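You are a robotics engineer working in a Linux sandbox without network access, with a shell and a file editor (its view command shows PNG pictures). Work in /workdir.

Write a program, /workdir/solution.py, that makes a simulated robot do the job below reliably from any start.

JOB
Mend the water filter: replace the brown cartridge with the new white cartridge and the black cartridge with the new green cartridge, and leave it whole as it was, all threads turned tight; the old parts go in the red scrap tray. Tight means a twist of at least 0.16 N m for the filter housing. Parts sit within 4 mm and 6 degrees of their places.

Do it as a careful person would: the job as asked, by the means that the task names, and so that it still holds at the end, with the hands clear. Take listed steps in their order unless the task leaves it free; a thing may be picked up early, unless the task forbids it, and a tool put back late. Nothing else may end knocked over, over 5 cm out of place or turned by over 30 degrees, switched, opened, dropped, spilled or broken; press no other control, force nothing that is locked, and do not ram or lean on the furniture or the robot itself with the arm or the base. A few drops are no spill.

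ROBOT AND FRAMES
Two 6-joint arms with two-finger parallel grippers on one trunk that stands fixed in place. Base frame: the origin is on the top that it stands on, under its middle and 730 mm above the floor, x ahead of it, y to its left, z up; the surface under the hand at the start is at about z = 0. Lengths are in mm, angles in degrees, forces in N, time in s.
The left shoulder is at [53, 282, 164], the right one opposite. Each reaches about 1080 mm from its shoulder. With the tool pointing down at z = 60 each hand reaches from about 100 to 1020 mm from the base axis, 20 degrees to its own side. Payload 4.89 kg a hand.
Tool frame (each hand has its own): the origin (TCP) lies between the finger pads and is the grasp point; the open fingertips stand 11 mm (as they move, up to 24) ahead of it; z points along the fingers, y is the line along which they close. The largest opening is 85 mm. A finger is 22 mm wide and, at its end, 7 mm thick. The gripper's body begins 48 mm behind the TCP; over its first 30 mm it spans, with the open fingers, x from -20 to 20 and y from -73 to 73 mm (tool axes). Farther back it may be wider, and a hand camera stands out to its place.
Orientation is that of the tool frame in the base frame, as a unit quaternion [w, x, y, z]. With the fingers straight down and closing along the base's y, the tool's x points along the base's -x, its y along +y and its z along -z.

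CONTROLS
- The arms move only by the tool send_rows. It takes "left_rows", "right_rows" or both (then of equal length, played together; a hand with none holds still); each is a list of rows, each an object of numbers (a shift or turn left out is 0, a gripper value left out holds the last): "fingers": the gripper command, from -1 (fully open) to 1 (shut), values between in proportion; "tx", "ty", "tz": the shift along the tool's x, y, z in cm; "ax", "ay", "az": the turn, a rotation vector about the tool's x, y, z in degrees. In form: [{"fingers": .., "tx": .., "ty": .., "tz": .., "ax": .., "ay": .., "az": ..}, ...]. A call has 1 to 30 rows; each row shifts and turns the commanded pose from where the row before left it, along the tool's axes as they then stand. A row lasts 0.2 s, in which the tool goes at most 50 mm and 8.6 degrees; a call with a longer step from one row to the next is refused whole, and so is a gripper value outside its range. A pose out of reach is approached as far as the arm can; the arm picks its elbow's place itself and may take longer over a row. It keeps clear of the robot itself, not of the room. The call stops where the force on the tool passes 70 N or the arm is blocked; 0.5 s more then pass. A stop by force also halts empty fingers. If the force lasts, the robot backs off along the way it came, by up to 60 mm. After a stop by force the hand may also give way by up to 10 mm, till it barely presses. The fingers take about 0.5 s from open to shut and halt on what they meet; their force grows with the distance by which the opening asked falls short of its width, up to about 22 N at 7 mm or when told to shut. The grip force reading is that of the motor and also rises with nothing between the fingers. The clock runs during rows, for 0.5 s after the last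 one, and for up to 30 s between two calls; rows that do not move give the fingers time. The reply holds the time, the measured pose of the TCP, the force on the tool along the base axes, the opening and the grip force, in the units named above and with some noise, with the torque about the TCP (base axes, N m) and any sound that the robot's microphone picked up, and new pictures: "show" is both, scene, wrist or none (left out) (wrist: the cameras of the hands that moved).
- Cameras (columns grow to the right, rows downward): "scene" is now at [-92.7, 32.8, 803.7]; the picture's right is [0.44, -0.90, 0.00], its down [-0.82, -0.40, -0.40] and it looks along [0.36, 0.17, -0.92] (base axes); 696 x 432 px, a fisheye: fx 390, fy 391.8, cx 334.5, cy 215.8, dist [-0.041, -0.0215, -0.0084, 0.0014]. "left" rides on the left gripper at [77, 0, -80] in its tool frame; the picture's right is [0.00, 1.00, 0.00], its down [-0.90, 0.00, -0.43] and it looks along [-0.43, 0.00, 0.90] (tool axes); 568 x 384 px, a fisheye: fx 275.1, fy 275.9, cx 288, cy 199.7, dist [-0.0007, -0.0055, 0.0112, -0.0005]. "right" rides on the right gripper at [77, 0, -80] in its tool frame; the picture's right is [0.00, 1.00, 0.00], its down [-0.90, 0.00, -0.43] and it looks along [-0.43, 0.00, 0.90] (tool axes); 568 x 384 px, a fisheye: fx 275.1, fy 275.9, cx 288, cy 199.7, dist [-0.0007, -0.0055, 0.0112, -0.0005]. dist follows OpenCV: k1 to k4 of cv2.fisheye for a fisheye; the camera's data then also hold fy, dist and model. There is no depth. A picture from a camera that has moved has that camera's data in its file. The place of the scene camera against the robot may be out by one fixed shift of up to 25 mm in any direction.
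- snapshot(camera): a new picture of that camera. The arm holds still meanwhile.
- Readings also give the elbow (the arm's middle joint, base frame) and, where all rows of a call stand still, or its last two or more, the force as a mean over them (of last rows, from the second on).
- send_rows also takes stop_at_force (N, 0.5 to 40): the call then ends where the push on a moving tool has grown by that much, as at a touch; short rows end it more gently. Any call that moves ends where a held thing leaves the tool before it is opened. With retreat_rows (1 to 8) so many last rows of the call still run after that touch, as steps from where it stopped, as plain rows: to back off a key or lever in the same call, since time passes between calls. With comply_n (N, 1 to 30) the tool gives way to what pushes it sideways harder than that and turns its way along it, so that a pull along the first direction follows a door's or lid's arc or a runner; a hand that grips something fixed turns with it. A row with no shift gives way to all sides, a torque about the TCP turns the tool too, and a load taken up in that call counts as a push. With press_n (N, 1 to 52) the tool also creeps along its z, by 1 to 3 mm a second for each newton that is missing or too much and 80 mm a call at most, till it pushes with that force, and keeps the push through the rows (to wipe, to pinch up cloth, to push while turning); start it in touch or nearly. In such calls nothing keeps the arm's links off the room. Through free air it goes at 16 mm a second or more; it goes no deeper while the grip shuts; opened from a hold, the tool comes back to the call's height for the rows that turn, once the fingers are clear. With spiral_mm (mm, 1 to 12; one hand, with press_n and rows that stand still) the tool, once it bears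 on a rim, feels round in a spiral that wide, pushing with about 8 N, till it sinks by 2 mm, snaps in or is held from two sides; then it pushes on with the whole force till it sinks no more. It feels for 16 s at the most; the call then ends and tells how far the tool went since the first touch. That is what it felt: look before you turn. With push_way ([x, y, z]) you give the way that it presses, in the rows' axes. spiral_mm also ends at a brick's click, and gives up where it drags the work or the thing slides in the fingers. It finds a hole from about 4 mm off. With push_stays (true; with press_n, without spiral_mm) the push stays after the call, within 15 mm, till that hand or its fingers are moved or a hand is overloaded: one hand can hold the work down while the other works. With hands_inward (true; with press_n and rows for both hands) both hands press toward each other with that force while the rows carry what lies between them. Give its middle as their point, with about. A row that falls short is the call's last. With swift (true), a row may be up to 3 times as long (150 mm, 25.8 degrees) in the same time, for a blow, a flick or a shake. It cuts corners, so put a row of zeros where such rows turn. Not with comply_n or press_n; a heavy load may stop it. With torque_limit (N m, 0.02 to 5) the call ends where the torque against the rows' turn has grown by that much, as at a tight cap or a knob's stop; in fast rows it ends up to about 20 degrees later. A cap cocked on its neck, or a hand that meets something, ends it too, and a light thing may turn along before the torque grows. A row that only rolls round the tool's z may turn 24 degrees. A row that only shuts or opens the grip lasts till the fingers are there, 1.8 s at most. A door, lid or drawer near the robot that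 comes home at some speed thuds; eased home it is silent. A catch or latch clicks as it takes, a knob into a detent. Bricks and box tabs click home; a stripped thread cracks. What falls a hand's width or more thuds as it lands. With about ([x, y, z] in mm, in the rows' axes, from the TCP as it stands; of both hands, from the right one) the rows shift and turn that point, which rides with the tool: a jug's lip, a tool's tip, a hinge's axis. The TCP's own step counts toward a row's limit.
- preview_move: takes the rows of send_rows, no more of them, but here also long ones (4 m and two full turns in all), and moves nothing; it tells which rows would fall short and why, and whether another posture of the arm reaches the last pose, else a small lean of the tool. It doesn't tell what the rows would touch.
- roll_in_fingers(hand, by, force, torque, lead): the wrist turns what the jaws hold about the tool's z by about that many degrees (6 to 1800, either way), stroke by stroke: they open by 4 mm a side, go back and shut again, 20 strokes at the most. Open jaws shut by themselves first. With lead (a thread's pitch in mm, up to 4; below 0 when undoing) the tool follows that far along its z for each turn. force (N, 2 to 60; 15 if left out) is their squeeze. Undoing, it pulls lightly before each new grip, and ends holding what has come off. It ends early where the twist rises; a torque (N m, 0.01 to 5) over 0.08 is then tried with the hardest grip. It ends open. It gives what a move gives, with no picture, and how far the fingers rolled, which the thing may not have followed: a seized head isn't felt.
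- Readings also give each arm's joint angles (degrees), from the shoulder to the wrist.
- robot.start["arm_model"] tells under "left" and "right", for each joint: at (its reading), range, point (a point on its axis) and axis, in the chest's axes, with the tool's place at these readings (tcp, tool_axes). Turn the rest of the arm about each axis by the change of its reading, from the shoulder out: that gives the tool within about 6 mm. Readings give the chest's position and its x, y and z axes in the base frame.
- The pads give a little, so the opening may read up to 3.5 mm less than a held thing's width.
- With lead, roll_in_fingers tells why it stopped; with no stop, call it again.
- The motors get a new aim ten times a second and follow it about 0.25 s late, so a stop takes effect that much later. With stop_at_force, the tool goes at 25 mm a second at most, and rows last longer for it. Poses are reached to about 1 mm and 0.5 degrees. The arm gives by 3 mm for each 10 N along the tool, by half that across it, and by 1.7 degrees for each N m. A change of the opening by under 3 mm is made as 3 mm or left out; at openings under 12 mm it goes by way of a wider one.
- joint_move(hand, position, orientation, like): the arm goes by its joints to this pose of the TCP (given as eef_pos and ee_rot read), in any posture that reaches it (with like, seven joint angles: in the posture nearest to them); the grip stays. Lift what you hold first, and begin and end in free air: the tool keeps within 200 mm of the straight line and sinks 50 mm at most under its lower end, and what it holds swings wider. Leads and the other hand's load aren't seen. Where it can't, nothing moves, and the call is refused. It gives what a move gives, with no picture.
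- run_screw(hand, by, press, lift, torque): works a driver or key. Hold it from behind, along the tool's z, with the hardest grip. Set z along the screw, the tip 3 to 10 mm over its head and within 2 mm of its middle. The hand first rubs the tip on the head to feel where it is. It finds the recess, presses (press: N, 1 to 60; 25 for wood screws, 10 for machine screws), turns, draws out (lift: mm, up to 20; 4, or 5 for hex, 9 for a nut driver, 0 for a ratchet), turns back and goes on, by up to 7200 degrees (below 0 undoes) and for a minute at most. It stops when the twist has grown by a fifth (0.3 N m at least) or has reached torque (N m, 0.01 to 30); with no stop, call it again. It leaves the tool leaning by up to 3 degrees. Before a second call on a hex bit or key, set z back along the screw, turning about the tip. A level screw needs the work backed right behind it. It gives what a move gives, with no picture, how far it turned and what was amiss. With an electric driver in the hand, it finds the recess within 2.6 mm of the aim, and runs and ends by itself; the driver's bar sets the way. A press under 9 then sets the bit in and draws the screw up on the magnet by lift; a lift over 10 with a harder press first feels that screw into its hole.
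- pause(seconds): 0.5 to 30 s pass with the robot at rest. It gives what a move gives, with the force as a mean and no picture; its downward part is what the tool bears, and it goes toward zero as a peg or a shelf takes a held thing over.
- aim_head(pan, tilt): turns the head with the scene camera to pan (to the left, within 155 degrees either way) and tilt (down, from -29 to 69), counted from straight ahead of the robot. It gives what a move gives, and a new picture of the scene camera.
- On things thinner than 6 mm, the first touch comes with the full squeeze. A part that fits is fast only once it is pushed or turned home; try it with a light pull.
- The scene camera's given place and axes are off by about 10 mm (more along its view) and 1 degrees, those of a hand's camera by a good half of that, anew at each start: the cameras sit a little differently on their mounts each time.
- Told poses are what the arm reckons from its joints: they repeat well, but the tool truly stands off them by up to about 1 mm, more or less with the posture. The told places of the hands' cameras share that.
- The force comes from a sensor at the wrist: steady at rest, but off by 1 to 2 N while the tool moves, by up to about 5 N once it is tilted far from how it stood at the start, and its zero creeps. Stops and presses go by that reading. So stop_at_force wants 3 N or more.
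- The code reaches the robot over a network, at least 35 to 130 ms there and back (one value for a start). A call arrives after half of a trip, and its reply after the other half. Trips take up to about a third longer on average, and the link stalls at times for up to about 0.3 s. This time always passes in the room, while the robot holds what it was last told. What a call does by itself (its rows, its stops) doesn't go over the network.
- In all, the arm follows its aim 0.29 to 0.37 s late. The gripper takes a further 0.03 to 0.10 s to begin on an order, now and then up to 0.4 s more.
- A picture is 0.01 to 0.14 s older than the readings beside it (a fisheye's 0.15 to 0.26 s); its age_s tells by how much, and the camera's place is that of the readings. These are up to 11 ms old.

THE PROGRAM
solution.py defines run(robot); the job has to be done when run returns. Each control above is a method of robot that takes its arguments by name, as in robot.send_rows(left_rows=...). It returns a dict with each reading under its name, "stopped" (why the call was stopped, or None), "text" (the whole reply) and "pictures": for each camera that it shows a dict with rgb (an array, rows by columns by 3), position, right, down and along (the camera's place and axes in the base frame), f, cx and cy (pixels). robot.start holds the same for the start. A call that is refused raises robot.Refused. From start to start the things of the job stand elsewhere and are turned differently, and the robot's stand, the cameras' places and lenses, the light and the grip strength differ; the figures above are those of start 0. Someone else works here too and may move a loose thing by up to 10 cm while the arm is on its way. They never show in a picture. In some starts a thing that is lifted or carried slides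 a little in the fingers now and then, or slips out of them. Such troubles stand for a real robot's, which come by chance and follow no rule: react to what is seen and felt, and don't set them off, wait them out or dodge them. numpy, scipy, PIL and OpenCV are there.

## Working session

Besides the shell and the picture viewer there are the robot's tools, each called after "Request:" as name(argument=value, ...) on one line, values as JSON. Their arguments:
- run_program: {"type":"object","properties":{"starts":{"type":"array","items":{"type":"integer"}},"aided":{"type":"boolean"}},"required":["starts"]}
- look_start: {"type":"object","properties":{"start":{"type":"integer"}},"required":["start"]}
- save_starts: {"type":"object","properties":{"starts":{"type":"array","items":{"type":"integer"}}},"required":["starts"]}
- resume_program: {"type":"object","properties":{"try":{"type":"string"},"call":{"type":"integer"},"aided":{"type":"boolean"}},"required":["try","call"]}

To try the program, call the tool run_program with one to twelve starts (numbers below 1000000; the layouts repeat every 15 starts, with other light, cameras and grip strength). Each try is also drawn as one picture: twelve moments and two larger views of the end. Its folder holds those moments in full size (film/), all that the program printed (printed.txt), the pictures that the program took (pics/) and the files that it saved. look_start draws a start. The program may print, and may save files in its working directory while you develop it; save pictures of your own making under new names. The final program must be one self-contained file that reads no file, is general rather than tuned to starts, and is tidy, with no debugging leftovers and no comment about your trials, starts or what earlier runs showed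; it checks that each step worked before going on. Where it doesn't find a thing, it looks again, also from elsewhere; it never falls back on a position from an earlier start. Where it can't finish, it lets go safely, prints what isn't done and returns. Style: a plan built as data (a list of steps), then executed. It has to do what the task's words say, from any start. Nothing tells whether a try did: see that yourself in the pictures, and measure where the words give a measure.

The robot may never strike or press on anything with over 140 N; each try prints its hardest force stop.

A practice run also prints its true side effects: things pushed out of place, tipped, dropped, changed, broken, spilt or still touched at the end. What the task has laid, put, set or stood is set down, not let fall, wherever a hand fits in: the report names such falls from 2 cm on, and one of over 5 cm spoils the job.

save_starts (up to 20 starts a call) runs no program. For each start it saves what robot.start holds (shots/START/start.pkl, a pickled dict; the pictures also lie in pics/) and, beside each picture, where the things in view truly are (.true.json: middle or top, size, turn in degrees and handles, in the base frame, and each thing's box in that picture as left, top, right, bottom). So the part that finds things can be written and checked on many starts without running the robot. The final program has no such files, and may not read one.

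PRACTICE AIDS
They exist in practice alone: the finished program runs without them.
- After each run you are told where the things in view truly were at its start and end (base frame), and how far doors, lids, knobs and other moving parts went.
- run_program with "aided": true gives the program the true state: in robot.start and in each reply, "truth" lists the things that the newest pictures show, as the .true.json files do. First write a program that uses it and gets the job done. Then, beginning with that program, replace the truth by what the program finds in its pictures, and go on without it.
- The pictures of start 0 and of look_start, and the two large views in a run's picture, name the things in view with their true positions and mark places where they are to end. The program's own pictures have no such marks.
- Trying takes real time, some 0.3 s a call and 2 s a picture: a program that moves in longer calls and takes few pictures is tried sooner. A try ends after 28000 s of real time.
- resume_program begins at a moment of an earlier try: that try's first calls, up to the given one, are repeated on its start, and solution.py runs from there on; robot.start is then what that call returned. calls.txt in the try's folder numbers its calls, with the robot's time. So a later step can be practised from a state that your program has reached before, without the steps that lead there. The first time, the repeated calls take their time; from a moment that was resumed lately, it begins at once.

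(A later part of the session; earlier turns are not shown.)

```bash
cd /workdir && cat src/b_vision.py && cat src/d_arm.py
```

```text
# ---------------------------------------------------------------------------------------------
# Seeing
# ---------------------------------------------------------------------------------------------

# The mixes of red, green and blue in which a tint stands out; its hue, saturation and brightness.
TINTS = {
    "blue": ([(-0.5, -0.5, 1.0)], (190, 250), (0.22, 1.0), (25, 256)),
    "green": ([(-0.5, 1.0, -0.5)], (95, 175), (0.3, 1.0), (25, 256)),
    "red": ([(1.0, -0.5, -0.5)], (-25, 20), (0.45, 1.0), (35, 256)),
    "brown": ([(0.0, 1.0, -1.0)], (15, 60), (0.2, 1.0), (45, 256)),
    "white": ([(0.3, 0.4, 0.3)], (0, 360), (0.0, 0.33), (95, 256)),
    "grey": ([(0.0, 0.0, 1.0)], (0, 360), (0.0, 0.4), (55, 256)),
    "black": ([(-1.0, 0.45, 0.0), (0.0, 0.0, -0.55)], (0, 360), (0.0, 1.0), (0, 125)),
    "dark": ([(-0.3, -0.4, -0.3)], (0, 360), (0.0, 1.0), (0, 190)),
}
FIELD_OF_VIEW = np.radians(58)    # from the camera's axis
CONTRAST = 15.0                   # the step in a tint's mix that makes a plain edge
MOUNT_SPREAD = (7, 7, 14, 0.7, 0.7, 0.7, 0.5)


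class View:
    """A picture of the hand's camera.

    The mount, shared by all views, corrects the camera's told place: a shift, a turn, and the
    pixels by which edges appear farther out than they are.
    """

    def __init__(self, picture, hand, mount):
        self.lens, self.hand, self.mount = picture, hand, mount
        self.told = rigid(picture["position"])
        axes = np.array([picture["right"], picture["down"], picture["along"]]).T
        self.told[:3, :3] = Rotation.from_matrix(axes).as_matrix()
        self.rgb = cv2.GaussianBlur(np.float32(picture["rgb"]), (0, 0), 0.7)
        self.layers = {}

    @property
    def frame(self):
        return self.told @ rigid(self.mount[:3], self.mount[3:6])

    @property
    def eye(self):
        return self.frame[:3, 3]

    def layer(self, tint):
        """Two pictures in one: how strong the tint's weakest mix is, and whether the colour fits it."""
        if tint not in self.layers:
            mixes, hues, saturations, values = TINTS[tint]
            hue, saturation, value = cv2.split(cv2.cvtColor(self.rgb, cv2.COLOR_RGB2HSV))
            fits = (((hue - hues[0]) % 360 <= hues[1] - hues[0])
                    & (saturations[0] <= saturation) & (saturation <= saturations[1])
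                    & (values[0] <= value) & (value <= values[1]))
            self.layers[tint] = np.dstack([(self.rgb @ np.float32(mixes).T).min(-1), np.float32(fits)])
        return self.layers[tint]

    def read(self, layer, points):
        """The layer's values where the points appear, and which of them are in the picture."""
        x, y, z = np.moveaxis(carried(inv(self.frame), points), -1, 0)
        off_axis = np.hypot(x, y) + 1e-9
        angle = np.arctan2(off_axis, z)
        scale = angle * np.polyval([*self.lens["dist"][::-1], 1], angle ** 2) / off_axis
        columns = self.lens["cx"] + self.lens["f"] * scale * x
        rows = self.lens["cy"] + self.lens["fy"] * scale * y
        height, width = layer.shape[:2]
        inside = ((angle < FIELD_OF_VIEW) & (columns > 2) & (columns < width - 3)
                  & (rows > 2) & (rows < height - 3))
        values = [map_coordinates(plane, [rows, columns], order=1) for plane in cv2.split(layer)]
        return np.array(values), inside

    def hidden(self, points, bodies, tints=None):
        """Which points lie behind one of the bodies, or, with their tints, merge with one."""
        eye = self.eye
        covered = np.zeros(len(points), bool)
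        for body in bodies:
            for part, back in body.solids():
                run = part.hit(carried(back, eye), (points - eye) @ back[:3, :3].T)
                alike = tints is not None and (tints == part.tint) | (tints == part.blends)
                covered |= run < np.where(alike, np.inf, 0.99)
        return covered


class Outline:
    """The points of a body's silhouette that a view should show, and the edges found near them."""

    def __init__(self, view, body, others, reach):
        self.view = view
        eye, focus = view.eye, view.lens["f"]
        spacing = max(2.5, 3 * norm(body.middle - eye) / focus)
        found = []
        for part in body.tinted():
            frame = body.frame @ part.frame
            points, outwards, shown = part.outline(carried(inv(frame), [eye]),
                                                   max(spacing, part.half.max() / 20))
            points, outwards = carried(frame, points[shown]), outwards[shown] @ frame[:3, :3].T
            apart = np.unique(np.round(unit(points - eye) * focus / 3), return_index=True, axis=0)[1]
            points, outwards = points[apart], outwards[apart]
            pixels = outwards * norm(points - eye, axis=1, keepdims=True) / focus
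            found.append((points, pixels, *self.find_edges(part.tint, points, pixels, reach),
                          np.full(len(points), part.tint)))
        points, pixels, offsets, inside, tints = map(np.concatenate, zip(*found))
        bare = ~view.hidden(points + 2 * pixels, [body], tints)
        clear = (bare & inside & ~view.hidden(points + 2 * pixels, [view.hand] + others, tints)
                 & ~view.hidden(points - 2 * pixels, [view.hand] + others))
        self.expected, self.share_in_view = int(clear.sum()), clear.sum() / max(bare.sum(), 1)
        camera = inv(view.frame)
        ways = unit(pixels @ camera[:2, :3].T)
        self.due = ways[clear].T @ ways[clear] + np.eye(2)
        clear &= np.isfinite(offsets)
        self.ways = ways[clear]
        self.points = carried(inv(body.frame), points[clear])
        self.edges = carried(camera, (points + offsets[:, None] * pixels)[clear])
        self.slopes = (pixels / np.sum(pixels ** 2, 1, keepdims=True))[clear] @ camera[:3, :3].T

    def find_edges(self, tint, points, pixels, reach):
        """How many pixels out from each point the tint ends: NaN where it does not within reach."""
        places = np.arange(-reach - 3, reach + 1.1, 0.5)
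        lines = points[:, None] + places[:, None] * pixels[:, None]
        (mix, fits), inside = self.view.read(self.view.layer(tint), lines)
        fall = mix[:, 3:-2] - mix[:, 5:]
        before, here, after = fall[:, :-2], fall[:, 1:-1], fall[:, 2:]
        places = places[5:-2]
        tinted = np.maximum(fits[:, :-7], fits[:, 2:-5]) > 0.5
        peaks = tinted & (here >= before) & (here > after) & (here > 3)
        strength = np.where(peaks & inside[:, 7:], here * (1 - 0.6 * (places / (reach + 1)) ** 2), 0)
        best = np.arange(len(points)), strength.argmax(1)
        bend = np.minimum(before[best] - 2 * here[best] + after[best], -1e-6)
        offsets = places[best[1]] + 0.25 * (before[best] - after[best]) / bend
        return np.where(strength[best] > 0, offsets, np.nan), inside[:, len(places) // 2 + 6]

    def misfit(self, frame):
        """For the body at this frame: its points, the pixels per mm there, and their errors."""
        camera = self.view.frame
        points, slopes = carried(frame, self.points), self.slopes @ camera[:3, :3].T
        errors = np.sum((points - carried(camera, self.edges)) * slopes, 1) + self.view.mount[6]
        return points, slopes, errors

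    def matches(self, frame):
        """Which points of the silhouette the picture bears out."""
        return abs(self.misfit(frame)[2]) < 1.3

    def support(self, frame):
        return self.matches(frame).sum() / (self.expected + 5)

    def evidence(self, frame):
        """Points that are borne out, less half of those that are not."""
        return 1.5 * self.matches(frame).sum() - 0.5 * self.expected

    def support_all_round(self, frame):
        """A stricter measure, which two long edges alone or a mostly hidden body can't meet."""
        ways = self.ways[self.matches(frame)]
        weakest = np.linalg.eigvals(inv(self.due) @ ways.T @ ways).real.min()
        return min(weakest + 0.1, self.support(frame) * self.share_in_view)


def adjust(body, outlines, spreads, tolerance, mount_spreads=(0,) * 7, axes=np.eye(3)):
    """Move the body, and the camera on its mount, till the outlines lie on their edges.

    The spreads tell how far it may plausibly shift along the axes and turn about them.
    """
    spreads = np.r_[spreads, mount_spreads]
    total = np.zeros(13)
    for _ in range(6):
        pivot = body.middle
        rows, errors = [], []
        for outline in outlines:
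            points, slopes, error = outline.misfit(body.frame)
            camera = outline.view.frame
            rows.append(np.c_[slopes @ axes, np.radians(np.cross(points - pivot, slopes)) @ axes,
                              -slopes @ camera[:3, :3],
                              -np.radians(np.cross(points - camera[:3, 3], slopes)) @ camera[:3, :3],
                              np.ones(len(points))] * spreads)
            errors.append(error)
        rows, errors = np.vstack(rows), np.concatenate(errors)
        weighted = rows.T / (1 + (errors / tolerance) ** 2) / (2 * tolerance) ** 2
        step = -np.linalg.solve(weighted @ rows + np.eye(13), weighted @ errors + total)
        total += step
        step *= spreads
        body.frame = rigid(pivot + axes @ step[:3], axes @ step[3:6]) @ rigid(-pivot) @ body.frame
        outlines[0].view.mount += step[6:]


def fit(view, body, others, spreads, reaches=(10, 6, 4, 2.5), axes=np.eye(3)):
    """Draw the body onto the edges near it; returns its last outline."""
    for reach in reaches:
        outline = Outline(view, body, others, reach)
        adjust(body, [outline], spreads, reach / 4, axes=axes)
    return outline


def likely_frames(view, body, frames, margin, count=5):
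    """Those of the frames at which the body's silhouette best parts its tints from the rest."""
    def placed(points):
        return points @ frames[:, :3, :3].transpose(0, 2, 1) + frames[:, None, :3, 3]

    parts = sorted(body.tinted(), key=lambda part: -part.half.prod())
    fitting = 0
    for part in (part for part in parts if part.tint != "dark"):
        (_, fits), inside = view.read(view.layer(part.tint), placed(part.probes()))
        fitting = fitting + np.sum(fits * inside, 1) / (inside.sum(1) + 0.5)
    frames = frames[fitting >= 0.45 * fitting.max(initial=0.1)]
    gains, weights = np.zeros(len(frames)), np.full(len(frames), 5)
    for part in parts:
        eyes = np.einsum("nji,nj->ni", frames[:, :3, :3], view.eye - frames[:, :3, 3])
        points, outwards, shown = part.outline(carried(inv(part.frame), eyes), 3 * margin)
        layer = view.layer(part.tint)
        (inner, fits), _ = view.read(layer, placed(carried(part.frame, points - margin * outwards)))
        (outer, _), inside = view.read(layer, placed(carried(part.frame, points + margin * outwards)))
        gains = gains + np.sum(np.tanh((inner - outer) / CONTRAST) * fits * (shown & inside), 1)
        weights = weights + np.sum(shown, 1)
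        order = np.argsort(-gains / weights)[:3000]
        frames, gains, weights = frames[order], gains[order], weights[order]
    frames, best = frames[gains / weights > 0.1], []
    while len(frames) and len(best) < count:
        best.append(frames[0])
        middles = placed([body.centre])[:, 0]
        frames = frames[(norm(middles - middles[0], axis=1) > 5 * margin)
                        | (np.sum(frames[:, :3, :3] * frames[0, :3, :3], (1, 2)) < 2.5)]
    return best


# ---------------------------------------------------------------------------------------------
# Moving
# ---------------------------------------------------------------------------------------------

WIDEST = 85.0
ROWS_PER_CALL = 30


class Unfinished(Exception):
    """The job cannot go on."""


class Setback(Exception):
    """A move went wrong, but the step can be tried anew."""


def told_frame(reply, side):
    w, x, y, z = reply[side + "_ee_rot"]
    frame = rigid(reply[side + "_eef_pos"])
    frame[:3, :3] = Rotation.from_quat([x, y, z, w]).as_matrix()
    return frame


def pose_of(frame):
    pitch = np.degrees(np.arctan2(frame[2, 0], -frame[2, 2]))
    return np.r_[frame[:3, 3], bearing(frame[:3, 1]) - 90, pitch]


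def steps(start, frames):
    """The shift and the turn, in the tool's axes, from each frame to the next."""
    changes = inv([start, *frames[:-1]]) @ frames
    return changes[:, :3, 3], Rotation.from_matrix(changes[:, :3, :3]).as_rotvec(degrees=True)


def rows_through(start, frames):
    shifts, turns = steps(start, frames)
    return [dict(zip(("tx", "ty", "tz", "ax", "ay", "az"), row))
            for row in np.c_[shifts / 10, turns].round(5).tolist()]


class Arm:
    """The right arm. Pose is where it is meant to be; aim is the frame that its rows start from."""

    def __init__(self, robot):
        self.robot, self.reply = robot, robot.start
        self.aim = self.frame
        self.pose = pose_of(self.aim)

    @property
    def frame(self):
        return told_frame(self.reply, "right")

    @property
    def opening(self):
        return self.reply["right_gripper_width"]

    @property
    def force(self):
        return np.array(self.reply["right_force"])

    @property
    def twist(self):
        """The torque against a clockwise turn of the hand."""
        return self.reply["right_wrist_torque"][2]

    def send(self, rows, **options):
        try:
            self.reply = self.robot.send_rows(right_rows=rows, **options)
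        except self.robot.Refused as refusal:
            raise Setback(f"a move was refused ({refusal})") from refusal

    def rest(self, **options):
        self.send([{}] * 2, **options)

    def steady_twist(self):
        readings = []
        for _ in range(2):
            self.rest()
            readings.append(self.twist)
        return np.mean(readings)

    def picture(self):
        self.rest(show="wrist")
        return self.reply["pictures"]["right"]

    def open(self, width):
        self.send([{"fingers": 1 - 2 * min(width, WIDEST) / WIDEST}])

    def shut(self):
        self.send([{"fingers": 1}])

    def follow(self, poses, **options):
        """Go through the poses, one to a row; tells whether the hand got to the last."""
        for first in range(0, len(poses), ROWS_PER_CALL):
            part = poses[first:first + ROWS_PER_CALL]
            frames = tool_frame(part)
            self.send(rows_through(self.aim, frames), **options)
            if self.reply["stopped"] or norm(self.frame[:3, 3] - part[-1, :3]) > 15:
                self.locate(np.vstack([self.pose, part]))
                return False
            self.pose, self.aim = part[-1], frames[-1]
        return True

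    def locate(self, path):
        """Find where on the path the hand has stopped."""
        poses = np.vstack([path[:1]] + [between(a, b, 0.25, 0.25) for a, b in zip(path, path[1:])])
        offsets = inv(self.frame) @ tool_frame(poses)
        errors = norm(offsets[:, :3, 3], axis=1) + 40 * norm(offsets[:, :3, :3] - np.eye(3), axis=(1, 2))
        self.pose = poses[errors.argmin()].copy()
        self.aim = tool_frame(self.pose)
        if errors.min() > 4:
            self.rebase()

    def rebase(self):
        """Where the hand has drifted off its aim, count the next rows from where it stands."""
        (shift,), (turn,) = steps(self.aim, [self.frame])
        if norm(shift) > 2 or norm(turn) > 0.5:
            self.aim, pose = self.frame, pose_of(self.frame)
            pose[3] += 360 * round((self.pose[3] - pose[3]) / 360)
            self.pose = pose

    def move(self, pose, step=30, turn=7.5, **options):
        return self.follow(between(self.pose, pose, step, turn), **options)

    def settle(self, pose, point=(0, 0, 0)):
        """Go to a pose close by, and work off most of what a point of the tool stands beside it."""
        self.move(pose, step=10)
        for _ in range(3):
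            error = carried(self.frame, point) - carried(tool_frame(pose), point)
            if norm(error[:2]) < 0.6 and abs(error[2]) < 0.9:
                return
            self.aim = rigid(error / 2) @ self.aim
            self.move(pose)

    def turn(self, by, step, lead=0.0, **options):
        """Turn the upright hand anticlockwise, rising by the lead for each full turn."""
        return self.move(self.pose + [0, 0, lead * by / 360, by, 0], turn=step, **options)

    def raise_left(self):
        """Lift the left hand high over its side of the table; returns the room that it takes."""
        start = told_frame(self.reply, "left")
        swing = min(3.0, self.reply["left_joint angles"][0])
        goal = carried(rigid(SHOULDER * [1, -1, 0], -swing * UP), (377, -WRIST_SIDE, 630))
        rows = rows_through(start, tool_frame(between(pose_of(start), np.r_[goal, 0, 0], 35, 7.5)))
        for first in range(0, len(rows), ROWS_PER_CALL):
            self.reply = self.robot.send_rows(left_rows=rows[first:first + ROWS_PER_CALL])
        place = self.reply["left_eef_pos"]
        if place[2] < 550:
            raise Unfinished("the left hand is in the way")
        return Body("left hand", [Slab((-110, -80, -20), (60, 160, 400))], rigid(place))
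```

```bash
cd /workdir && cat src/a_model.py
```

```text
"""Replace two cartridges of a three-stage water filter.

The right hand does the work and finds everything with its own camera, which it first
calibrates on the filter. Lengths are in mm, angles in degrees, forces in N.
A pose of the hand is (x, y, z, yaw, pitch); at yaw = pitch = 0 the fingers point down and
close along y, and a positive pitch brings the camera above the fingers.
"""
import collections
import contextlib
import copy
import itertools

import cv2
import numpy as np
from numpy.linalg import inv, norm
from scipy.ndimage import map_coordinates
from scipy.spatial.transform import Rotation

# ---------------------------------------------------------------------------------------------
# Geometry
# ---------------------------------------------------------------------------------------------

UP = np.array([0.0, 0.0, 1.0])


def unit(vectors):
    return vectors / (norm(vectors, axis=-1, keepdims=True) + 1e-9)


def heading(radians):
    return np.stack([np.cos(radians), np.sin(radians), 0 * radians], -1)


def bearing(vector):
    return np.degrees(np.arctan2(vector[1], vector[0]))


def spread(half, spacing):
    """Middles, from -1 to 1, of the stretches about this long that make up twice the half."""
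    count = int(round(2 * half / spacing))
    return (np.arange(count) + 0.5) * 2 / max(count, 1) - 1


def rigid(shift=(0, 0, 0), turn=(0, 0, 0)):
    """The frame with this origin and this rotation vector."""
    frame = np.eye(4)
    frame[:3, :3] = cv2.Rodrigues(np.radians(np.array(turn, float)))[0]
    frame[:3, 3] = shift
    return frame


def carried(frame, points):
    """Points of a frame, given in its parent's axes."""
    return np.asarray(points, float) @ frame[:3, :3].T + frame[:3, 3]


def along(foot, axis):
    """A frame at the foot whose z is the axis."""
    swing = np.cross(UP, axis)
    return rigid(foot, unit(swing) * np.degrees(np.arctan2(norm(swing), axis[2])))


def tool_frame(poses):
    """The tool's frame at one pose or at each of an array of poses."""
    poses = np.asarray(poses, float)
    yaw, pitch = np.radians(poses[..., 3]), np.radians(poses[..., 4])
    cy, sy, cp, sp = np.cos(yaw), np.sin(yaw), np.cos(pitch), np.sin(pitch)
    frame = np.zeros(poses.shape[:-1] + (4, 4))
    frame[..., :3, 0] = np.stack([-cy * cp, -sy * cp, sp], -1)
    frame[..., :3, 1] = np.stack([-sy, cy, 0 * cy], -1)
    frame[..., :3, 2] = np.stack([-cy * sp, -sy * sp, -cp], -1)
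    frame[..., :3, 3] = poses[..., :3]
    frame[..., 3, 3] = 1
    return frame


def righting_pitch(in_hand):
    """The hand's pitch at which a load with this frame in the tool's axes stands upright."""
    return np.degrees(np.arctan2(in_hand[0, 2], -in_hand[2, 2]))


def raised(pose, by):
    return np.asarray(pose, float) + [0, 0, by, 0, 0]


class Shape:
    """A convex part of a body. Its methods work in its own frame, at its middle.

    The outline of a part with a tint is looked for in pictures. A part that is not solid is
    only a mark: it neither hides anything nor stands in the way. Edges of its own tint, or of
    one that it blends with, can't be made out in front of it.
    """

    blends = None

    def __init__(self, low, high, tint=None, solid=True, frame=np.eye(4), rounding=0):
        low, high = np.array(low, float), np.array(high, float)
        self.half = (high - low) / 2
        self.frame = frame @ rigid((low + high) / 2)
        self.tint, self.solid, self.rounding = tint, solid, rounding

    def distance(self, points):
        excess = self.excess(*np.moveaxis(points, -1, 0))
        return norm(np.maximum(excess, 0), axis=0) + np.minimum(excess.max(0), 0)

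    def hit(self, eye, rays):
        """How far each ray runs from the eye before it meets the part."""
        rays = np.where(abs(rays) < 1e-9, 1e-9, rays)
        ends = np.stack([(-self.half - eye) / rays, (self.half - eye) / rays])
        enter, leave = self.narrow(eye, rays, ends.min(0).max(-1), ends.max(0).min(-1))
        return np.where((enter < leave) & (leave > 0), enter, np.inf)

    def moved(self, frame):
        twin = copy.copy(self)
        twin.frame = frame @ self.frame
        return twin

    def probes(self):
        """A few points inside the part, in its body's frame."""
        return carried(self.frame, 0.6 * self.half * np.vstack([np.eye(3), -np.eye(3)]))

    def outline(self, eyes, spacing):
        """For each eye: points on the edges, their outward side, and which lie on the silhouette."""
        rim, normals = (np.tile(array, (2, 1)) for array in self.rim(spacing))
        ends = np.repeat([1, -1], len(rim) // 2)
        points = rim + np.outer(ends, UP) * self.half
        sights = eyes[:, None] - points
        to_side, to_end = np.sum(sights * normals, -1), sights[..., 2] * ends
        outwards = unit(abs(to_end)[..., None] * normals + (abs(to_side) * ends)[..., None] * UP)
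        inset = self.rounding * (normals + np.outer(ends, UP) - outwards)
        return points - inset, outwards, to_side * to_end < 0


class Slab(Shape):
    """A box between two corners."""

    def excess(self, *coordinates):
        return np.array([abs(coordinate) - half for coordinate, half in zip(coordinates, self.half)])

    def narrow(self, eye, rays, enter, leave):
        return enter, leave

    def rim(self, spacing):
        found = []
        for normal in np.array([[1, 0, 0], [0, 1, 0], [-1, 0, 0], [0, -1, 0]]):
            run = np.cross(UP, normal) * self.half
            found += [(normal * self.half + k * run, normal) for k in spread(norm(run), spacing)]
        return np.array(found).transpose(1, 0, 2)


class Drum(Shape):
    """A cylinder along z."""

    def __init__(self, radius, low, high, tint=None, solid=True, y=0):
        super().__init__((-radius, y - radius, low), (radius, y + radius, high), tint, solid)

    def excess(self, x, y, z):
        return np.array([np.sqrt(x * x + y * y) - self.half[0], abs(z) - self.half[2]])

    def narrow(self, eye, rays, enter, leave):
        slope = np.sum(rays[:, :2] ** 2, 1)
        middle = -(rays[:, :2] @ eye[:2]) / slope
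        chord = np.sqrt(np.maximum(middle ** 2 - (eye[:2] @ eye[:2] - self.half[0] ** 2) / slope, 0))
        return np.maximum(enter, middle - chord), np.minimum(leave, middle + chord)

    def rim(self, spacing):
        normals = heading(np.pi * spread(np.pi * self.half[0], spacing))
        return self.half[0] * normals, normals

    def outline(self, eyes, spacing):
        radius, offset = self.half[0], norm(eyes[:, :2], axis=1, keepdims=True)
        levels = np.repeat(spread(self.half[2], spacing), 2)
        sides = np.resize([1, -1], len(levels))
        normals = heading(np.arctan2(eyes[:, 1:2], eyes[:, :1])
                          + sides * np.arccos(radius / np.maximum(offset, radius)))
        flanks = (radius * normals + np.outer(levels, UP) * self.half, normals,
                  np.broadcast_to(offset > 1.5 * radius, normals.shape[:2]))
        return [np.concatenate(pair, 1) for pair in zip(super().outline(eyes, spacing), flanks)]


class Bore(Drum):
    """The mark of a dark hole, of which only the lip on the eye's side shows sharply."""

    def __init__(self, radius, level):
        super().__init__(radius, level - 0.1, level + 0.1, "dark", solid=False)

    def outline(self, eyes, spacing):
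        points, outwards, shown = super().outline(eyes, spacing)
        return points, outwards, shown & (np.sum(points[..., :2] * eyes[:, None, :2], -1) > 0)


class Body:
    """A thing made of parts. Its frame lies at its foot and is None until it is found."""

    centre = (0, 0, 0)

    def __init__(self, name, parts, frame=None):
        self.name, self.parts, self.frame = name, parts, frame
        self.lost = frame is None

    def at(self, *point):
        return carried(self.frame, point)

    @property
    def middle(self):
        return self.at(*self.centre)

    def tinted(self):
        return [part for part in self.parts if part.tint]

    def solids(self):
        return [(part, inv(self.frame @ part.frame)) for part in self.parts if part.solid]

    def distance(self, points):
        return np.min([part.distance(carried(back, points)) for part, back in self.solids()], 0)


class Piece(Body):
    """A round thing that the hand carries. Socket is the one that it sits on, if any."""

    def __init__(self, name, parts, radius, length):
        super().__init__(name, parts)
        self.radius, self.length = radius, length
        self.centre = (0, 0, length / 2)
        self.socket, self.rise = None, 0.0

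    def lose(self):
        self.lost, self.socket = True, None

    @property
    def axis(self):
        return self.frame[:3, 2]

    @property
    def lean(self):
        return np.degrees(np.arccos(min(self.axis[2], 1)))

    @property
    def fallen(self):
        return self.lean > 20

    def depth(self, axis):
        """How far the lowest point lies under the middle when the axis points this way."""
        rise = np.minimum(abs(axis[..., 2]), 1)
        return self.length / 2 * rise + self.radius * np.sqrt(1 - rise ** 2)

    def balls(self, frame):
        """Middles and radii of balls that stand for the piece, at this frame, in tests for clearance."""
        radius, length = self.radius, self.length
        core = [(0, 0, z, radius) for z in np.linspace(radius, length - radius, 4)]
        rims = [(r * np.cos(a), r * np.sin(a), z, 4) for z in (4, length - 4)
                for r, count in ((radius - 3, 10), (radius / 2, 4))
                for a in np.linspace(0, 2 * np.pi, count, endpoint=False)]
        balls = np.array(core + rims)
        return np.c_[carried(frame, balls[:, :3]), balls[:, 3]]


# ---------------------------------------------------------------------------------------------
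# The shapes of the things
# ---------------------------------------------------------------------------------------------

BOARD_TOP = 12.0                  # thickness of the board that everything stands on
BOARD_HALF = (160, 430)
TRAY_HALF = (100, 75)
TRAY_FLOOR = 4.0
SOCKETS = (-90.0, 0.0, 90.0)      # along the filter's y
DECK = 36.0                       # top of the filter's base, over the board
SPIGOT = 21.0                     # height of a socket's spigot over the deck
THREAD = 8.0                      # how far a housing rises till it is free
LEAD = 4.0                        # and how far in one turn
KNOB_GRIP = 132.5                 # the TCP's height over a housing's foot when it holds the knob
KNOB_WIDTH = 43.0
CARTRIDGE_LENGTH = 95.0
LEAFLET_HALF = 213.0              # half the width of the leaflet's leaning panel


def board():
    x, y = BOARD_HALF
    return Body("board", [Slab((-x, -y, BOARD_TOP - 1), (x, y, BOARD_TOP), "grey"),
                          Slab((-x - 6, -y, 0), (-x + 8, y, 20))])


def counter(frame):
    """The room to keep out of beyond the right end of a board at this frame: a laden counter."""
    edge = -BOARD_HALF[1] - 130
    return Body("counter", [Slab((-600, edge - 600, 0), (300, edge, 105)),
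                            Slab((-600, edge - 600, 0), (300, edge - 60, 160))], frame)


def tray():
    x, y = TRAY_HALF
    walls = [Slab((s * (x - 2) - 2, -y, 0), (s * (x - 2) + 2, y, 35)) for s in (-1, 1)]
    walls += [Slab((-x, s * (y - 2) - 2, 0), (x, s * (y - 2) + 2, 35)) for s in (-1, 1)]
    return Body("scrap tray", [Slab((-x - 0.5, -y - 0.5, 8), (x + 0.5, y + 0.5, 35.5), "red", solid=False),
                               Slab((-x, -y, 0), (x, y, TRAY_FLOOR))] + walls)


def leaflet():
    panel = Slab((-308, -LEAFLET_HALF, -3), (0, LEAFLET_HALF, 0), "white",
                 frame=rigid((96, 0, 0), (0, 60, 0)))
    props = [Slab((0, y - 2, 0), (40, y + 2, 215), frame=rigid((-82, 0, 0), (0, 11, 0)))
             for y in (-126, 126)]
    return Body("leaflet", [panel] + props)


def filter_base():
    parts = [Slab((-48.4, -145.4, 0), (48.4, 185.4, DECK + 0.4), "white", rounding=4),
             Slab((-30, 138, DECK), (6, 206, 128)),
             Slab((-22, -163, 10), (-8, -145, 26))]
    for y in SOCKETS:
        collar = Drum(24.5, DECK, DECK + 13, y=y)
        collar.blends = "black"
        parts += [collar, Drum(5.5, DECK, DECK + SPIGOT, y=y)]
    return Body("filter", parts)


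def seal(socket):
    """The rubber ring that shows at a socket without a housing."""
    return Drum(28.5, DECK, DECK + 1, "dark", solid=False, y=SOCKETS[socket])


def housing(name):
    parts = [Drum(29.4, 1.3, 16, "blue"), Drum(28, 16, 103), Drum(28.6, 103, 107.4, "blue"),
             Drum(20.8, 107.4, 126, "blue")]
    return Piece(name, parts, 29, 126)


def cartridge(colour):
    parts = [Drum(19, 0, 11, colour), Drum(18.25, 11, 84, colour), Drum(19, 84, 95, colour)]
    parts += [Bore(8.9, -0.2), Bore(8.9, CARTRIDGE_LENGTH + 0.2)]
    return Piece(colour + " cartridge", parts, 19, CARTRIDGE_LENGTH)


def fingertip(opening):
    """How far the fingertips stand ahead of the TCP."""
    return np.sqrt(57 ** 2 - (opening / 2 - 5) ** 2) - 32


def gripper(opening, frame):
    """The gripper as its own camera sees it."""
    gap, tip = opening / 2, fingertip(opening)
    parts = [Slab((-22, -45, -80), (22, 45, -46))]
    for side in (rigid(), rigid(turn=(0, 0, 180))):
        parts += [Slab((-12, gap - 0.5, tip - 40), (12, gap + 9, tip + 1), frame=side),
                  Slab((-11, gap + 5, tip - 55), (11, gap + 17, tip - 14), frame=side),
                  Slab((-21, gap - 4, -80), (21, gap + 36, tip - 40), frame=side)]
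    return Body("gripper", parts, frame)


# ---------------------------------------------------------------------------------------------
# The arm's reach and room
# ---------------------------------------------------------------------------------------------

SHOULDER = np.array([60.0, -420.0, 164.0])    # of the right arm, on its first axis
UPPER_ARM, FOREARM = 425.0, 392.0
WRIST_SIDE, WRIST_LINK, WRIST_TO_TCP = 134.0, 100.0, 242.0
ROLL_RANGE = 172.0


def swing_for(wrist):
    """The right arm's first joint angle, in radians, that brings the wrist here."""
    offset = wrist[..., :2] - SHOULDER[:2]
    side = np.arcsin(WRIST_SIDE / np.maximum(norm(offset, axis=-1), WRIST_SIDE))
    return np.arctan2(offset[..., 1], offset[..., 0]) - side


def arm_balls(poses):
    """For each pose: the reach left to spare, and balls (x, y, z, radius) that cover the links."""
    frames = tool_frame(poses)
    pointing = frames[:, :3, 2]
    wrist = frames[:, :3, 3] - WRIST_TO_TCP * pointing
    swing = swing_for(wrist)
    ahead = np.stack([np.cos(swing), np.sin(swing), 0 * swing], 1)
    inward = np.cross(UP, ahead)
    link = np.cross(pointing, inward)
    knee = wrist - WRIST_LINK * unit(link)
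    forward, rise = np.sum((knee - SHOULDER) * ahead, 1), knee[:, 2] - SHOULDER[2]
    span = np.hypot(forward, rise)
    bend = (UPPER_ARM ** 2 + span ** 2 - FOREARM ** 2) / (2 * UPPER_ARM * span)
    slope = np.arctan2(rise, forward) + np.arccos(np.clip(bend, -1, 1))
    upper = np.cos(slope)[:, None] * ahead + np.sin(slope)[:, None] * UP
    roll = np.degrees(np.arctan2(np.sum(link * frames[:, :3, 1], 1), -np.sum(link * frames[:, :3, 0], 1)))
    roll += 360 * np.round((np.degrees(swing) - poses[:, 3] - roll) / 360)
    spare = np.min([span - 220, 805 - span, 150 * (norm(link, axis=1) - 0.45),
                    2 * (ROLL_RANGE - abs(roll))], 0)
    shoulder, elbow = SHOULDER + 138 * inward, SHOULDER + UPPER_ARM * upper
    chain = [(shoulder + k * inward, 61) for k in (-60, -20, 20)]
    chain += [(shoulder + k * upper, 52) for k in range(50, 400, 25)]
    chain += [(elbow + k * inward, 58) for k in (10, 80, 150)]
    chain += [(elbow + k * (knee - WRIST_SIDE * inward - elbow), 45) for k in np.linspace(0.15, 1, 7)]
    chain += [(knee - k * inward, 45) for k in (0, 50, 100)]
    chain += [(knee + k * unit(link), 45) for k in (-25, 50, 125)]
    chain += [(wrist + k * pointing, 45) for k in (-20, 40, 75)]
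    return spare, np.stack([np.c_[place, np.full(len(poses), size)] for place, size in chain], 1)


def hand_balls(opening):
    """Balls (x, y, z, radius) in the tool's frame that cover the gripper and its camera."""
    gap, tip = opening / 2, fingertip(opening)
    balls = [(0, 0, -70, 24), (0, 0, -105, 42), (0, 0, -135, 44), (77, 0, -88, 24), (48, 0, -100, 22)]
    balls += [(*37 * heading(angle)[:2], -86, 10) for angle in np.radians(np.arange(120, 241, 20))]
    for side in (-1, 1):
        balls += [(x, side * (gap + 3.5), tip - z, 4.5) for x in (-7.5, 0, 7.5) for z in (3.5, 13)]
        balls += [(0, side * (gap + 6), tip - 27, 12), (0, side * (gap + 16), tip - 47, 17),
                  (0, side * (gap / 2 + 30), -52, 22), (0, side * 48, -74, 23), (0, side * 24, -70, 23)]
    return np.array(balls, float)


def clearances(poses, hand, bodies):
    """At each pose (columns): the gaps to each body and to the table, and the reach to spare."""
    poses = np.atleast_2d(poses)
    spare, arm = arm_balls(poses)
    frames = tool_frame(poses)
    places = np.einsum("nij,kj->nki", frames[:, :3, :3], hand[:, :3]) + frames[:, None, :3, 3]
    places = np.concatenate([places, arm[..., :3]], 1)
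    radii = np.r_[hand[:, 3], arm[0, :, 3]]
    gaps = [(body.distance(places) - radii).min(1) for body in bodies]
    return np.array(gaps + [(places[..., 2] - radii).min(1), spare])


def crowding(gaps, least=2.0):
    """A cost for poses that leave little room, infinite where they leave less than the least."""
    cost = np.sum(np.maximum(25 - gaps, 0) ** 2 / 10 + 4 * np.maximum(8 - gaps, 0) ** 2, 0)
    return np.where(gaps.min(0) < least, np.inf, cost)


def between(start, end, step, turn):
    """Poses from start to end, the start left out, at most step mm and turn degrees apart."""
    change = np.asarray(end, float) - start
    count = int(np.ceil(max(norm(change[:3]) / step, norm(change[3:]) / turn, 1)))
    return start + change * np.arange(1, count + 1)[:, None] / count


def ways(start, end, height):
    """The corners of ways that cross at about this height: straight, level, upright or bowed along x.

    Those that bow towards the robot come first, since they keep a load from the table's far edge.
    """
    first, last = (raised(pose, max(height - pose[2], 0)) for pose in (start, end))
    yield [first, last]
    if max(start[2], end[2]) > height:
        yield [first, *(raised(pose, height - pose[2]) for pose in (start, end)), last]
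    if max(abs(first[4]), abs(last[4])) > 35:
        yield [first, np.r_[first[:4], 0], np.r_[last[:4], 0], last]
    for bow in (-70, -110, -150, 70, 110):
        corners = first + np.outer((0.15, 0.8), last - first)
        corners[:, 0] = (first[0] + last[0]) / 2 + bow
        yield [first, *corners, last]
        if height > end[2] + 60:
            yield [first, *corners, raised(end, 50)]


def route(start, end, hand, bodies, lowest):
    """The corners of the lowest roomy way up, across and down; else of the least cramped, if any."""
    at_start, at_end = clearances([start, end], hand, bodies).T
    wanted = np.r_[np.clip(np.minimum(at_start, at_end) - 1, 4, 18)[:-1], 2]
    least = np.minimum(at_start - 2, 2)
    best, best_lack = None, np.inf
    for height in max(min(start[2], end[2]), lowest) + np.arange(0, 300, 20):
        for corners in ways(start, end, height):
            poses = np.vstack(corners[:1] + [between(a, b, 12, 8) for a, b in zip(corners, corners[1:])])
            gaps = clearances(poses, hand, bodies).min(1)
            lack = norm(np.maximum(wanted - gaps, 0))
            if lack == 0:
                return corners
            if lack < best_lack and np.all(gaps >= least):
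                best, best_lack = corners, lack
    return best
```

```bash
cd /workdir && cat dev/debug.py dev/build.sh dev/ed.py dev/replay.py dev/t_sim.py; ls dev; cat dev/brief.sh
```

```text
# ---- debugging (not part of the final program)
import time as _time, traceback as _tb
np.set_printoptions(suppress=True, precision=1, linewidth=220)
_LOG = open("log.txt", "w", buffering=1)
_S = {"calls": 0, "depth": 0}
def _log(*a): print("  " * _S["depth"] + " ".join(str(x) for x in a), file=_LOG)
def _short(a):
    if isinstance(a, Body): return a.name
    if isinstance(a, np.ndarray): return str(a) if a.size < 8 else "[..]"
    if isinstance(a, (float, np.floating)): return "%.1f" % a
    if isinstance(a, tuple) and not isinstance(a, Goal): return "(" + ", ".join(map(_short, a)) + ")"
    return str(a) if isinstance(a, (str, int, bool, np.bool_, type(None))) else type(a).__name__
def _wrap(cls, name, after=False):
    f = getattr(cls, name)
    def g(self, *a, **k):
        if not after: _log(name.upper(), *map(_short, a))
        _S["depth"] += 1; t = _time.process_time()
        try: r = f(self, *a, **k)
        except Exception as e:
            _S["depth"] -= 1; _log("!!", name, type(e).__name__, e); raise
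        _S["depth"] -= 1
        if after: _log(name, *map(_short, a), "->", _short(r), "cpu %.1f" % (_time.process_time() - t))
        return r
    setattr(cls, name, g)
for _n in ("travel", "find", "approach", "grip", "release", "lift", "set_down", "lower", "back_off", "bring", "slide_leaflet"): _wrap(Worker, _n)
for _n in ("best_grasp",): _wrap(Worker, _n, True)
for _n in ("reach_knob", "pulls_free", "run_down", "pull_up", "let_go_safely"): _wrap(Job, _n)
for _n in ("search", "calibrate"): _wrap(Scene, _n, True)
_send = Arm.send
def _dsend(self, rows, **o):
    _send(self, rows, **o); r = self.reply; _S["reply"] = r
    ex = [x for x in r["text"].split("\n") if not x.startswith(("left_", "right_", "chest", "head pan", "clock")) and "joints allow" not in x and x != r["stopped"]]
    _S["calls"] += 1
    if not (ex or r["stopped"] or o or len(rows) > 2 or "fingers" in rows[0] or abs(self.twist) > 0.1 or norm(self.force) > 3): return
    if o.get("show") and not ex: return _log("> t%.1f" % r["clock"], "picture", pose_of(self.frame))
    _log("> t%.1f" % r["clock"], len(rows), o or "", pose_of(self.frame), "F", self.force, "T %.3f" % self.twist, "w", self.opening, (r["stopped"] or "").split(";")[0].replace("(right hand)", "").replace("the force on the tool changed by as much as was asked", "touch")[:150], ex or "")
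Arm.send = _dsend
def _err(thing):
    names = {"filter": "water filter base", "scrap tray": "red scrap tray", "leaflet": "filter leaflet"}
    n = "filter housing" if thing.name.startswith("housing") else names.get(thing.name, thing.name)
    T = [t for t in _S.get("reply", {}).get("truth") or [] if t["name"] == n and "centre" in t]
    if not T: return ""
    if thing.name == "leaflet": return "err %s yaw %s" % ((thing.middle - T[0]["centre"])[:2], T[0]["yaw"])
    m = thing.at(0, 21, 63) if thing.name == "filter" else thing.middle
    t = min(T, key=lambda t: norm(m - t["centre"]))
    return "err %s tilt %s" % ((m - t["centre"])[:3 if isinstance(thing, Piece) else 2], t["tilt"]) + (" yaw %s" % t["yaw"] if thing.name == "filter" else "")
_fit = fit
def fit(view, body, *a, **k):
    o = _fit(view, body, *a, **k); _S["fit"] = "n%d s%.2f" % (o.expected, o.support(body.frame)); return o
def _seen(name):
    f = getattr(Scene, name)
    def g(self, view, thing, *a, **k):
        was = thing.middle; _S["fit"] = ""
        if name == "track_held":
            o = Outline(view, *self.stand_in(thing), 2.5); s0 = " (still n%d s%.2f)" % (o.expected, o.support(thing.frame))
        r = f(self, view, thing, *a, **k)
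        if name == "track_held": _S["fit"] += s0
        if name != "track" or r is False or (r and (not a or norm(thing.middle - was) > 0)):
            _log(name, thing.name, r, _S["fit"], thing.middle, "d", thing.middle - was, _err(thing), "lean %.1f rise %.1f" % (thing.lean, thing.rise) if isinstance(thing, Piece) else "yaw %.1f" % bearing(thing.frame[:3, 0]))
        return r
    setattr(Scene, name, g)
for _n in ("track", "confirm", "track_held"): _seen(_n)
def _step(title, f):
    def g(job, *a):
        _log("=====", title, "t", job.arm.reply["clock"], "cpu %.0f" % _time.process_time()); _S["job"] = job
        r = f(job, *a)
        if f.__name__ == "survey": _log("mount", job.scene.mount.round(2).tolist(), job.sockets, [(t.name, t.middle) for t in job.scene.known()])
        return r
    return g
PLAN = [(t, _step(t, f), *a) for t, f, *a in PLAN]
import pickle as _pk
_V = []
_view = Worker.view
def _dview(self):
    try: return _view(self)
    finally:
        r = self.arm.reply
        _V.append(dict(t=r["clock"], told=r["pictures"]["right"]["position"], tool=self.arm.frame, opening=self.arm.opening, mount=self.scene.mount, truth=r.get("truth"), held=self.held and self.held.name,
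                       things={t.name: (t.frame.copy(), getattr(t, "socket", None), getattr(t, "rise", 0)) for t in self.scene.known()}))
Worker.view = _dview
_run = run
def run(robot):
    try: _run(robot)
    except Exception: _log(_tb.format_exc()); raise
    finally: _pk.dump(_V, open("views.pkl", "wb"))
    _log("END cpu %.0f" % _time.process_time())
#!/bin/sh
# usage: dev/build.sh [debug files...]
cd /workdir && cat src/*.py > dev/sol.py && cat dev/sol.py "$@" > solution.py && python3 -m py_compile solution.py && wc -l solution.py
def sub(path, *pairs):
    s=open('/workdir/'+path).read()
    for a,b in pairs:
        assert s.count(a)==1, (path, a, s.count(a))
        s=s.replace(a,b)
    open('/workdir/'+path,'w').write(s)
def cut(path, a, b, new):
    s=open('/workdir/'+path).read()
    assert s.count(a)==1, (path, a, s.count(a))
    i=s.index(a); j=s.index(b,i+1) if b else len(s)
    open('/workdir/'+path,'w').write(s[:i]+new+s[j:])
from vis import *
import pickle
def load_run(run):
    V=pickle.load(open(f'/workdir/runs/{run}/views.pkl','rb')); P=run_pics(run)[1:]
    assert len(V)==len(P),(len(V),len(P))
    for v,p in zip(V,P): v['view']=View(p,gripper(v['opening'],v['tool']),v['mount'])
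    return V
def scene_at(v):
    sc=Scene(); sc.mount=v['mount']; sc.spreads=RESTING
    for c in ('brown','white','black','green'): sc.cartridges[c]=cartridge(c)
    for t in [sc.board,sc.leaflet,sc.tray,sc.filter]+sc.pieces:
        if t.name in v['things']:
            t.frame,s,r=v['things'][t.name]; t.frame=t.frame.copy(); t.lost=False
            if isinstance(t,Piece): t.socket,t.rise=s,r
    return sc
"""ideal kinematic run of the plan: planner failures, least gaps, carrying heights"""
from vis import *
import sol, io, contextlib
from layouts import layout
class Fake(Arm):
    def __init__(s,job,d): s.job=job; s.pose=np.r_[d['start']['right_eef_pos'],0,0]; s.w=85.; s.gaps={}; s.high=0
    frame=property(lambda s: tool_frame(s.pose)); opening=property(lambda s:s.w)
    def open(s,w): s.w=min(w,85)
    def shut(s): s.w=0
    def rest(s,**o): pass
    def rebase(s): pass
    def settle(s,p,pt=None): s.move(p)
    def raise_left(s): return Body("left hand", [Slab((-110, -80, -20), (60, 160, 400))], rigid((437,286,630)))
    def move(s,pose,step=30,turn=7.5,**o):
        touch=step==1 and o.get('stop_at_force')==TOUCH
        if touch: pose=raised(pose,7)
        if s.job.going or (step==6 and s.job.held is None):
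            P=between(s.pose,pose,8,6); B=s.job.obstacles(*([s.job.target] if not s.job.going else [])); g=clearances(P,s.job.balls(),B).min(1)
            if True:
                for b,x in zip([b.name for b in B]+['table','reach'],g):
                    if x<s.gaps.get(b,(99,))[0]: s.gaps[b]=(round(x),s.job.title)
            if s.job.held is not None and s.job.held not in s.job.scene.housings: s.high=max(s.high,(tool_frame(pose)@s.job.in_hand)[2,3])
        s.pose=np.array(pose,float); return not touch
class Sim(Job):
    def __init__(s,d):
        s.scene=sc=Scene(); s.fixtures=[]; s.stops=[]; s.held=s.in_hand=s.width=s.target=None; s.leaflet_shift=0; s.pushing=False; s.pushes=[]
        s.arm=Fake(s,d); s.d=d; ym=d['black cartridge'][1]
        for t,f in ((sc.board,(475,ym+20,0)),(sc.filter,(475,ym,12)),(sc.tray,(475,ym+335,12))): sc.move(t,rigid(f))
        sc.move(sc.leaflet,rigid((*d['leaflet'][:2],0),(0,0,d['leaflet'][2]-90)))
        s.sockets={'brown':0,'black':1}; s.fixtures.append(counter(sc.board.frame))
        for o,n in SWAPS:
            sc.cartridges[o],sc.cartridges[n]=cartridge(o),cartridge(n); sc.seat(sc.cartridges[o],s.sockets[o]); sc.move(sc.cartridges[n],rigid((*d[n+' cartridge'][:2],12)))
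        sc.confirm=sc.track=sc.in_view=lambda *a: True
    going=False
    def travel(s,p):
        s.going=True
        try: Job.travel(s,p)
        finally: s.going=False
    def view(s): pass
    look=view
    def find(s,*t):
        for x in t: x.lost=False
    def grip(s,p,w): s.arm.shut=lambda: setattr(s.arm,'w',w); Job.grip(s,p,w); del s.arm.shut
    def approach(s,p,*a): s.target=p; Job.approach(s,p,*a)
    def slide_leaflet(s,by): s.pushing=True; s.pushes.append((round(by),s.title[8:13],[h.middle[:2].round().tolist() for h in s.scene.housings if h.socket is None]) if by>0 else round(by)); Job.slide_leaflet(s,by); s.pushing=False
    def pulls_free(s): return True
    def shoves(s,piece):
        S=list(Job.shoves(s,piece))
        if S:
            c,a_,b_=min(S,key=lambda s:s[0]); w=(b_-a_)[:3]; s.pushes.append(('shove',w[:2].round().tolist()))
            old=s.arm.move
            def mv(pose,step=30,**o):
                if step==4: piece.frame=rigid(w-20*unit(w))@piece.frame; del s.arm.move
                return old(pose,step,**o)
            s.arm.move=mv
        return S
    def survey(s):
        for p in s.poses_around(s.scene.filter): s.travel(p)
    def tighten(s,c):
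        p=s.housing_of(c); s.reach_knob(p,STROKE[1]); s.grip(p,KNOB_WIDTH); s.stroke(p,-280,12); s.release(); s.scene.seat(p,p.socket); s.back_off()
def one(k,rng=None):
    d=layout(k); ym=d['black cartridge'][1]
    if rng is not None:
        for n,o in (('white','green'),('green','white')):
            while True:
                a=rng.uniform(0,7); q=np.array(d[n+' cartridge'][:2])+rng.uniform(30,100)*np.array([np.cos(a),np.sin(a)])
                if 345<q[0]<615 and q[1]>ym-390 and (abs(q[0]-475)>85 or q[1]<ym-200) and norm(q-d[o+' cartridge'][:2])>55: break
            d[n+' cartridge']=q.round()
    j=Sim(d); t=time.process_time(); res='ok'; out=io.StringIO()
    with contextlib.redirect_stdout(out):
        for j.title,step,*a in PLAN:
            try: getattr(j,step.__name__)(*a)
            except (Unfinished,Setback) as e: res=f'FAIL {j.title}: {e}'; break
    print(k,res,d['white cartridge'][:2],d['green cartridge'][:2],j.pushes,'high %.0f'%j.arm.high,{k:(v[0],v[1][:18]) for k,v in j.arm.gaps.items() if v[0]<12 and not k.startswith('housing') or v[0]<6},out.getvalue().count('again') or '','%.0fs'%(time.process_time()-t),flush=True)
if __name__=='__main__':
    for k in map(int,sys.argv[1:]): one(k,np.random.default_rng(k) if k>=15 else None)
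base.py
bp.py
brief.sh
build.sh
debug.py
e1.py
e2.py
e3.py
e4.py
e5.py
e6.py
e7.py
e8.py
ed.py
layouts.py
load.py
measure.py
mont.py
ov.py
ov2.py
replay.py
sol.py
t1.py
t_black.py
t_blk.py
t_board.py
t_false.py
t_find.py
t_held.py
t_held2.py
t_leaf.py
t_leaf2.py
t_leaf3.py
t_leaf4.py
t_lean.py
t_lean2.py
t_lean3.py
t_lie.py
t_lie2.py
t_mix.py
t_one.py
t_park.py
t_plan.py
t_plan2.py
t_plan3.py
t_push.py
t_rand.py
t_reg.py
t_reg2.py
t_res.py
t_rev.py
t_room.py
t_safe.py
t_shove.py
t_shove2.py
t_show.py
t_sim.py
t_sup.py
t_survey.py
t_three.py
t_two.py
t_vis.py
t_way.py
t_way2.py
t_x.py
vis.py
x_drops.py
x_lay.py
x_mishap.py
x_stuck.py
x_tight.py
x_wrist.py
#!/bin/sh
# key lines of a log
grep -E "####|@@|!!|WORK_FREE|SLIDE_LEAF|best_grasp|GRIP|LOWER|confirm|touch|heard|stopped|=====" "$1" | grep -v "@@ False" | sed 's/^ *//; s/{[^}]*}//; s/array//g; s/  */ /g' | cut -c1-${2:-150}
```

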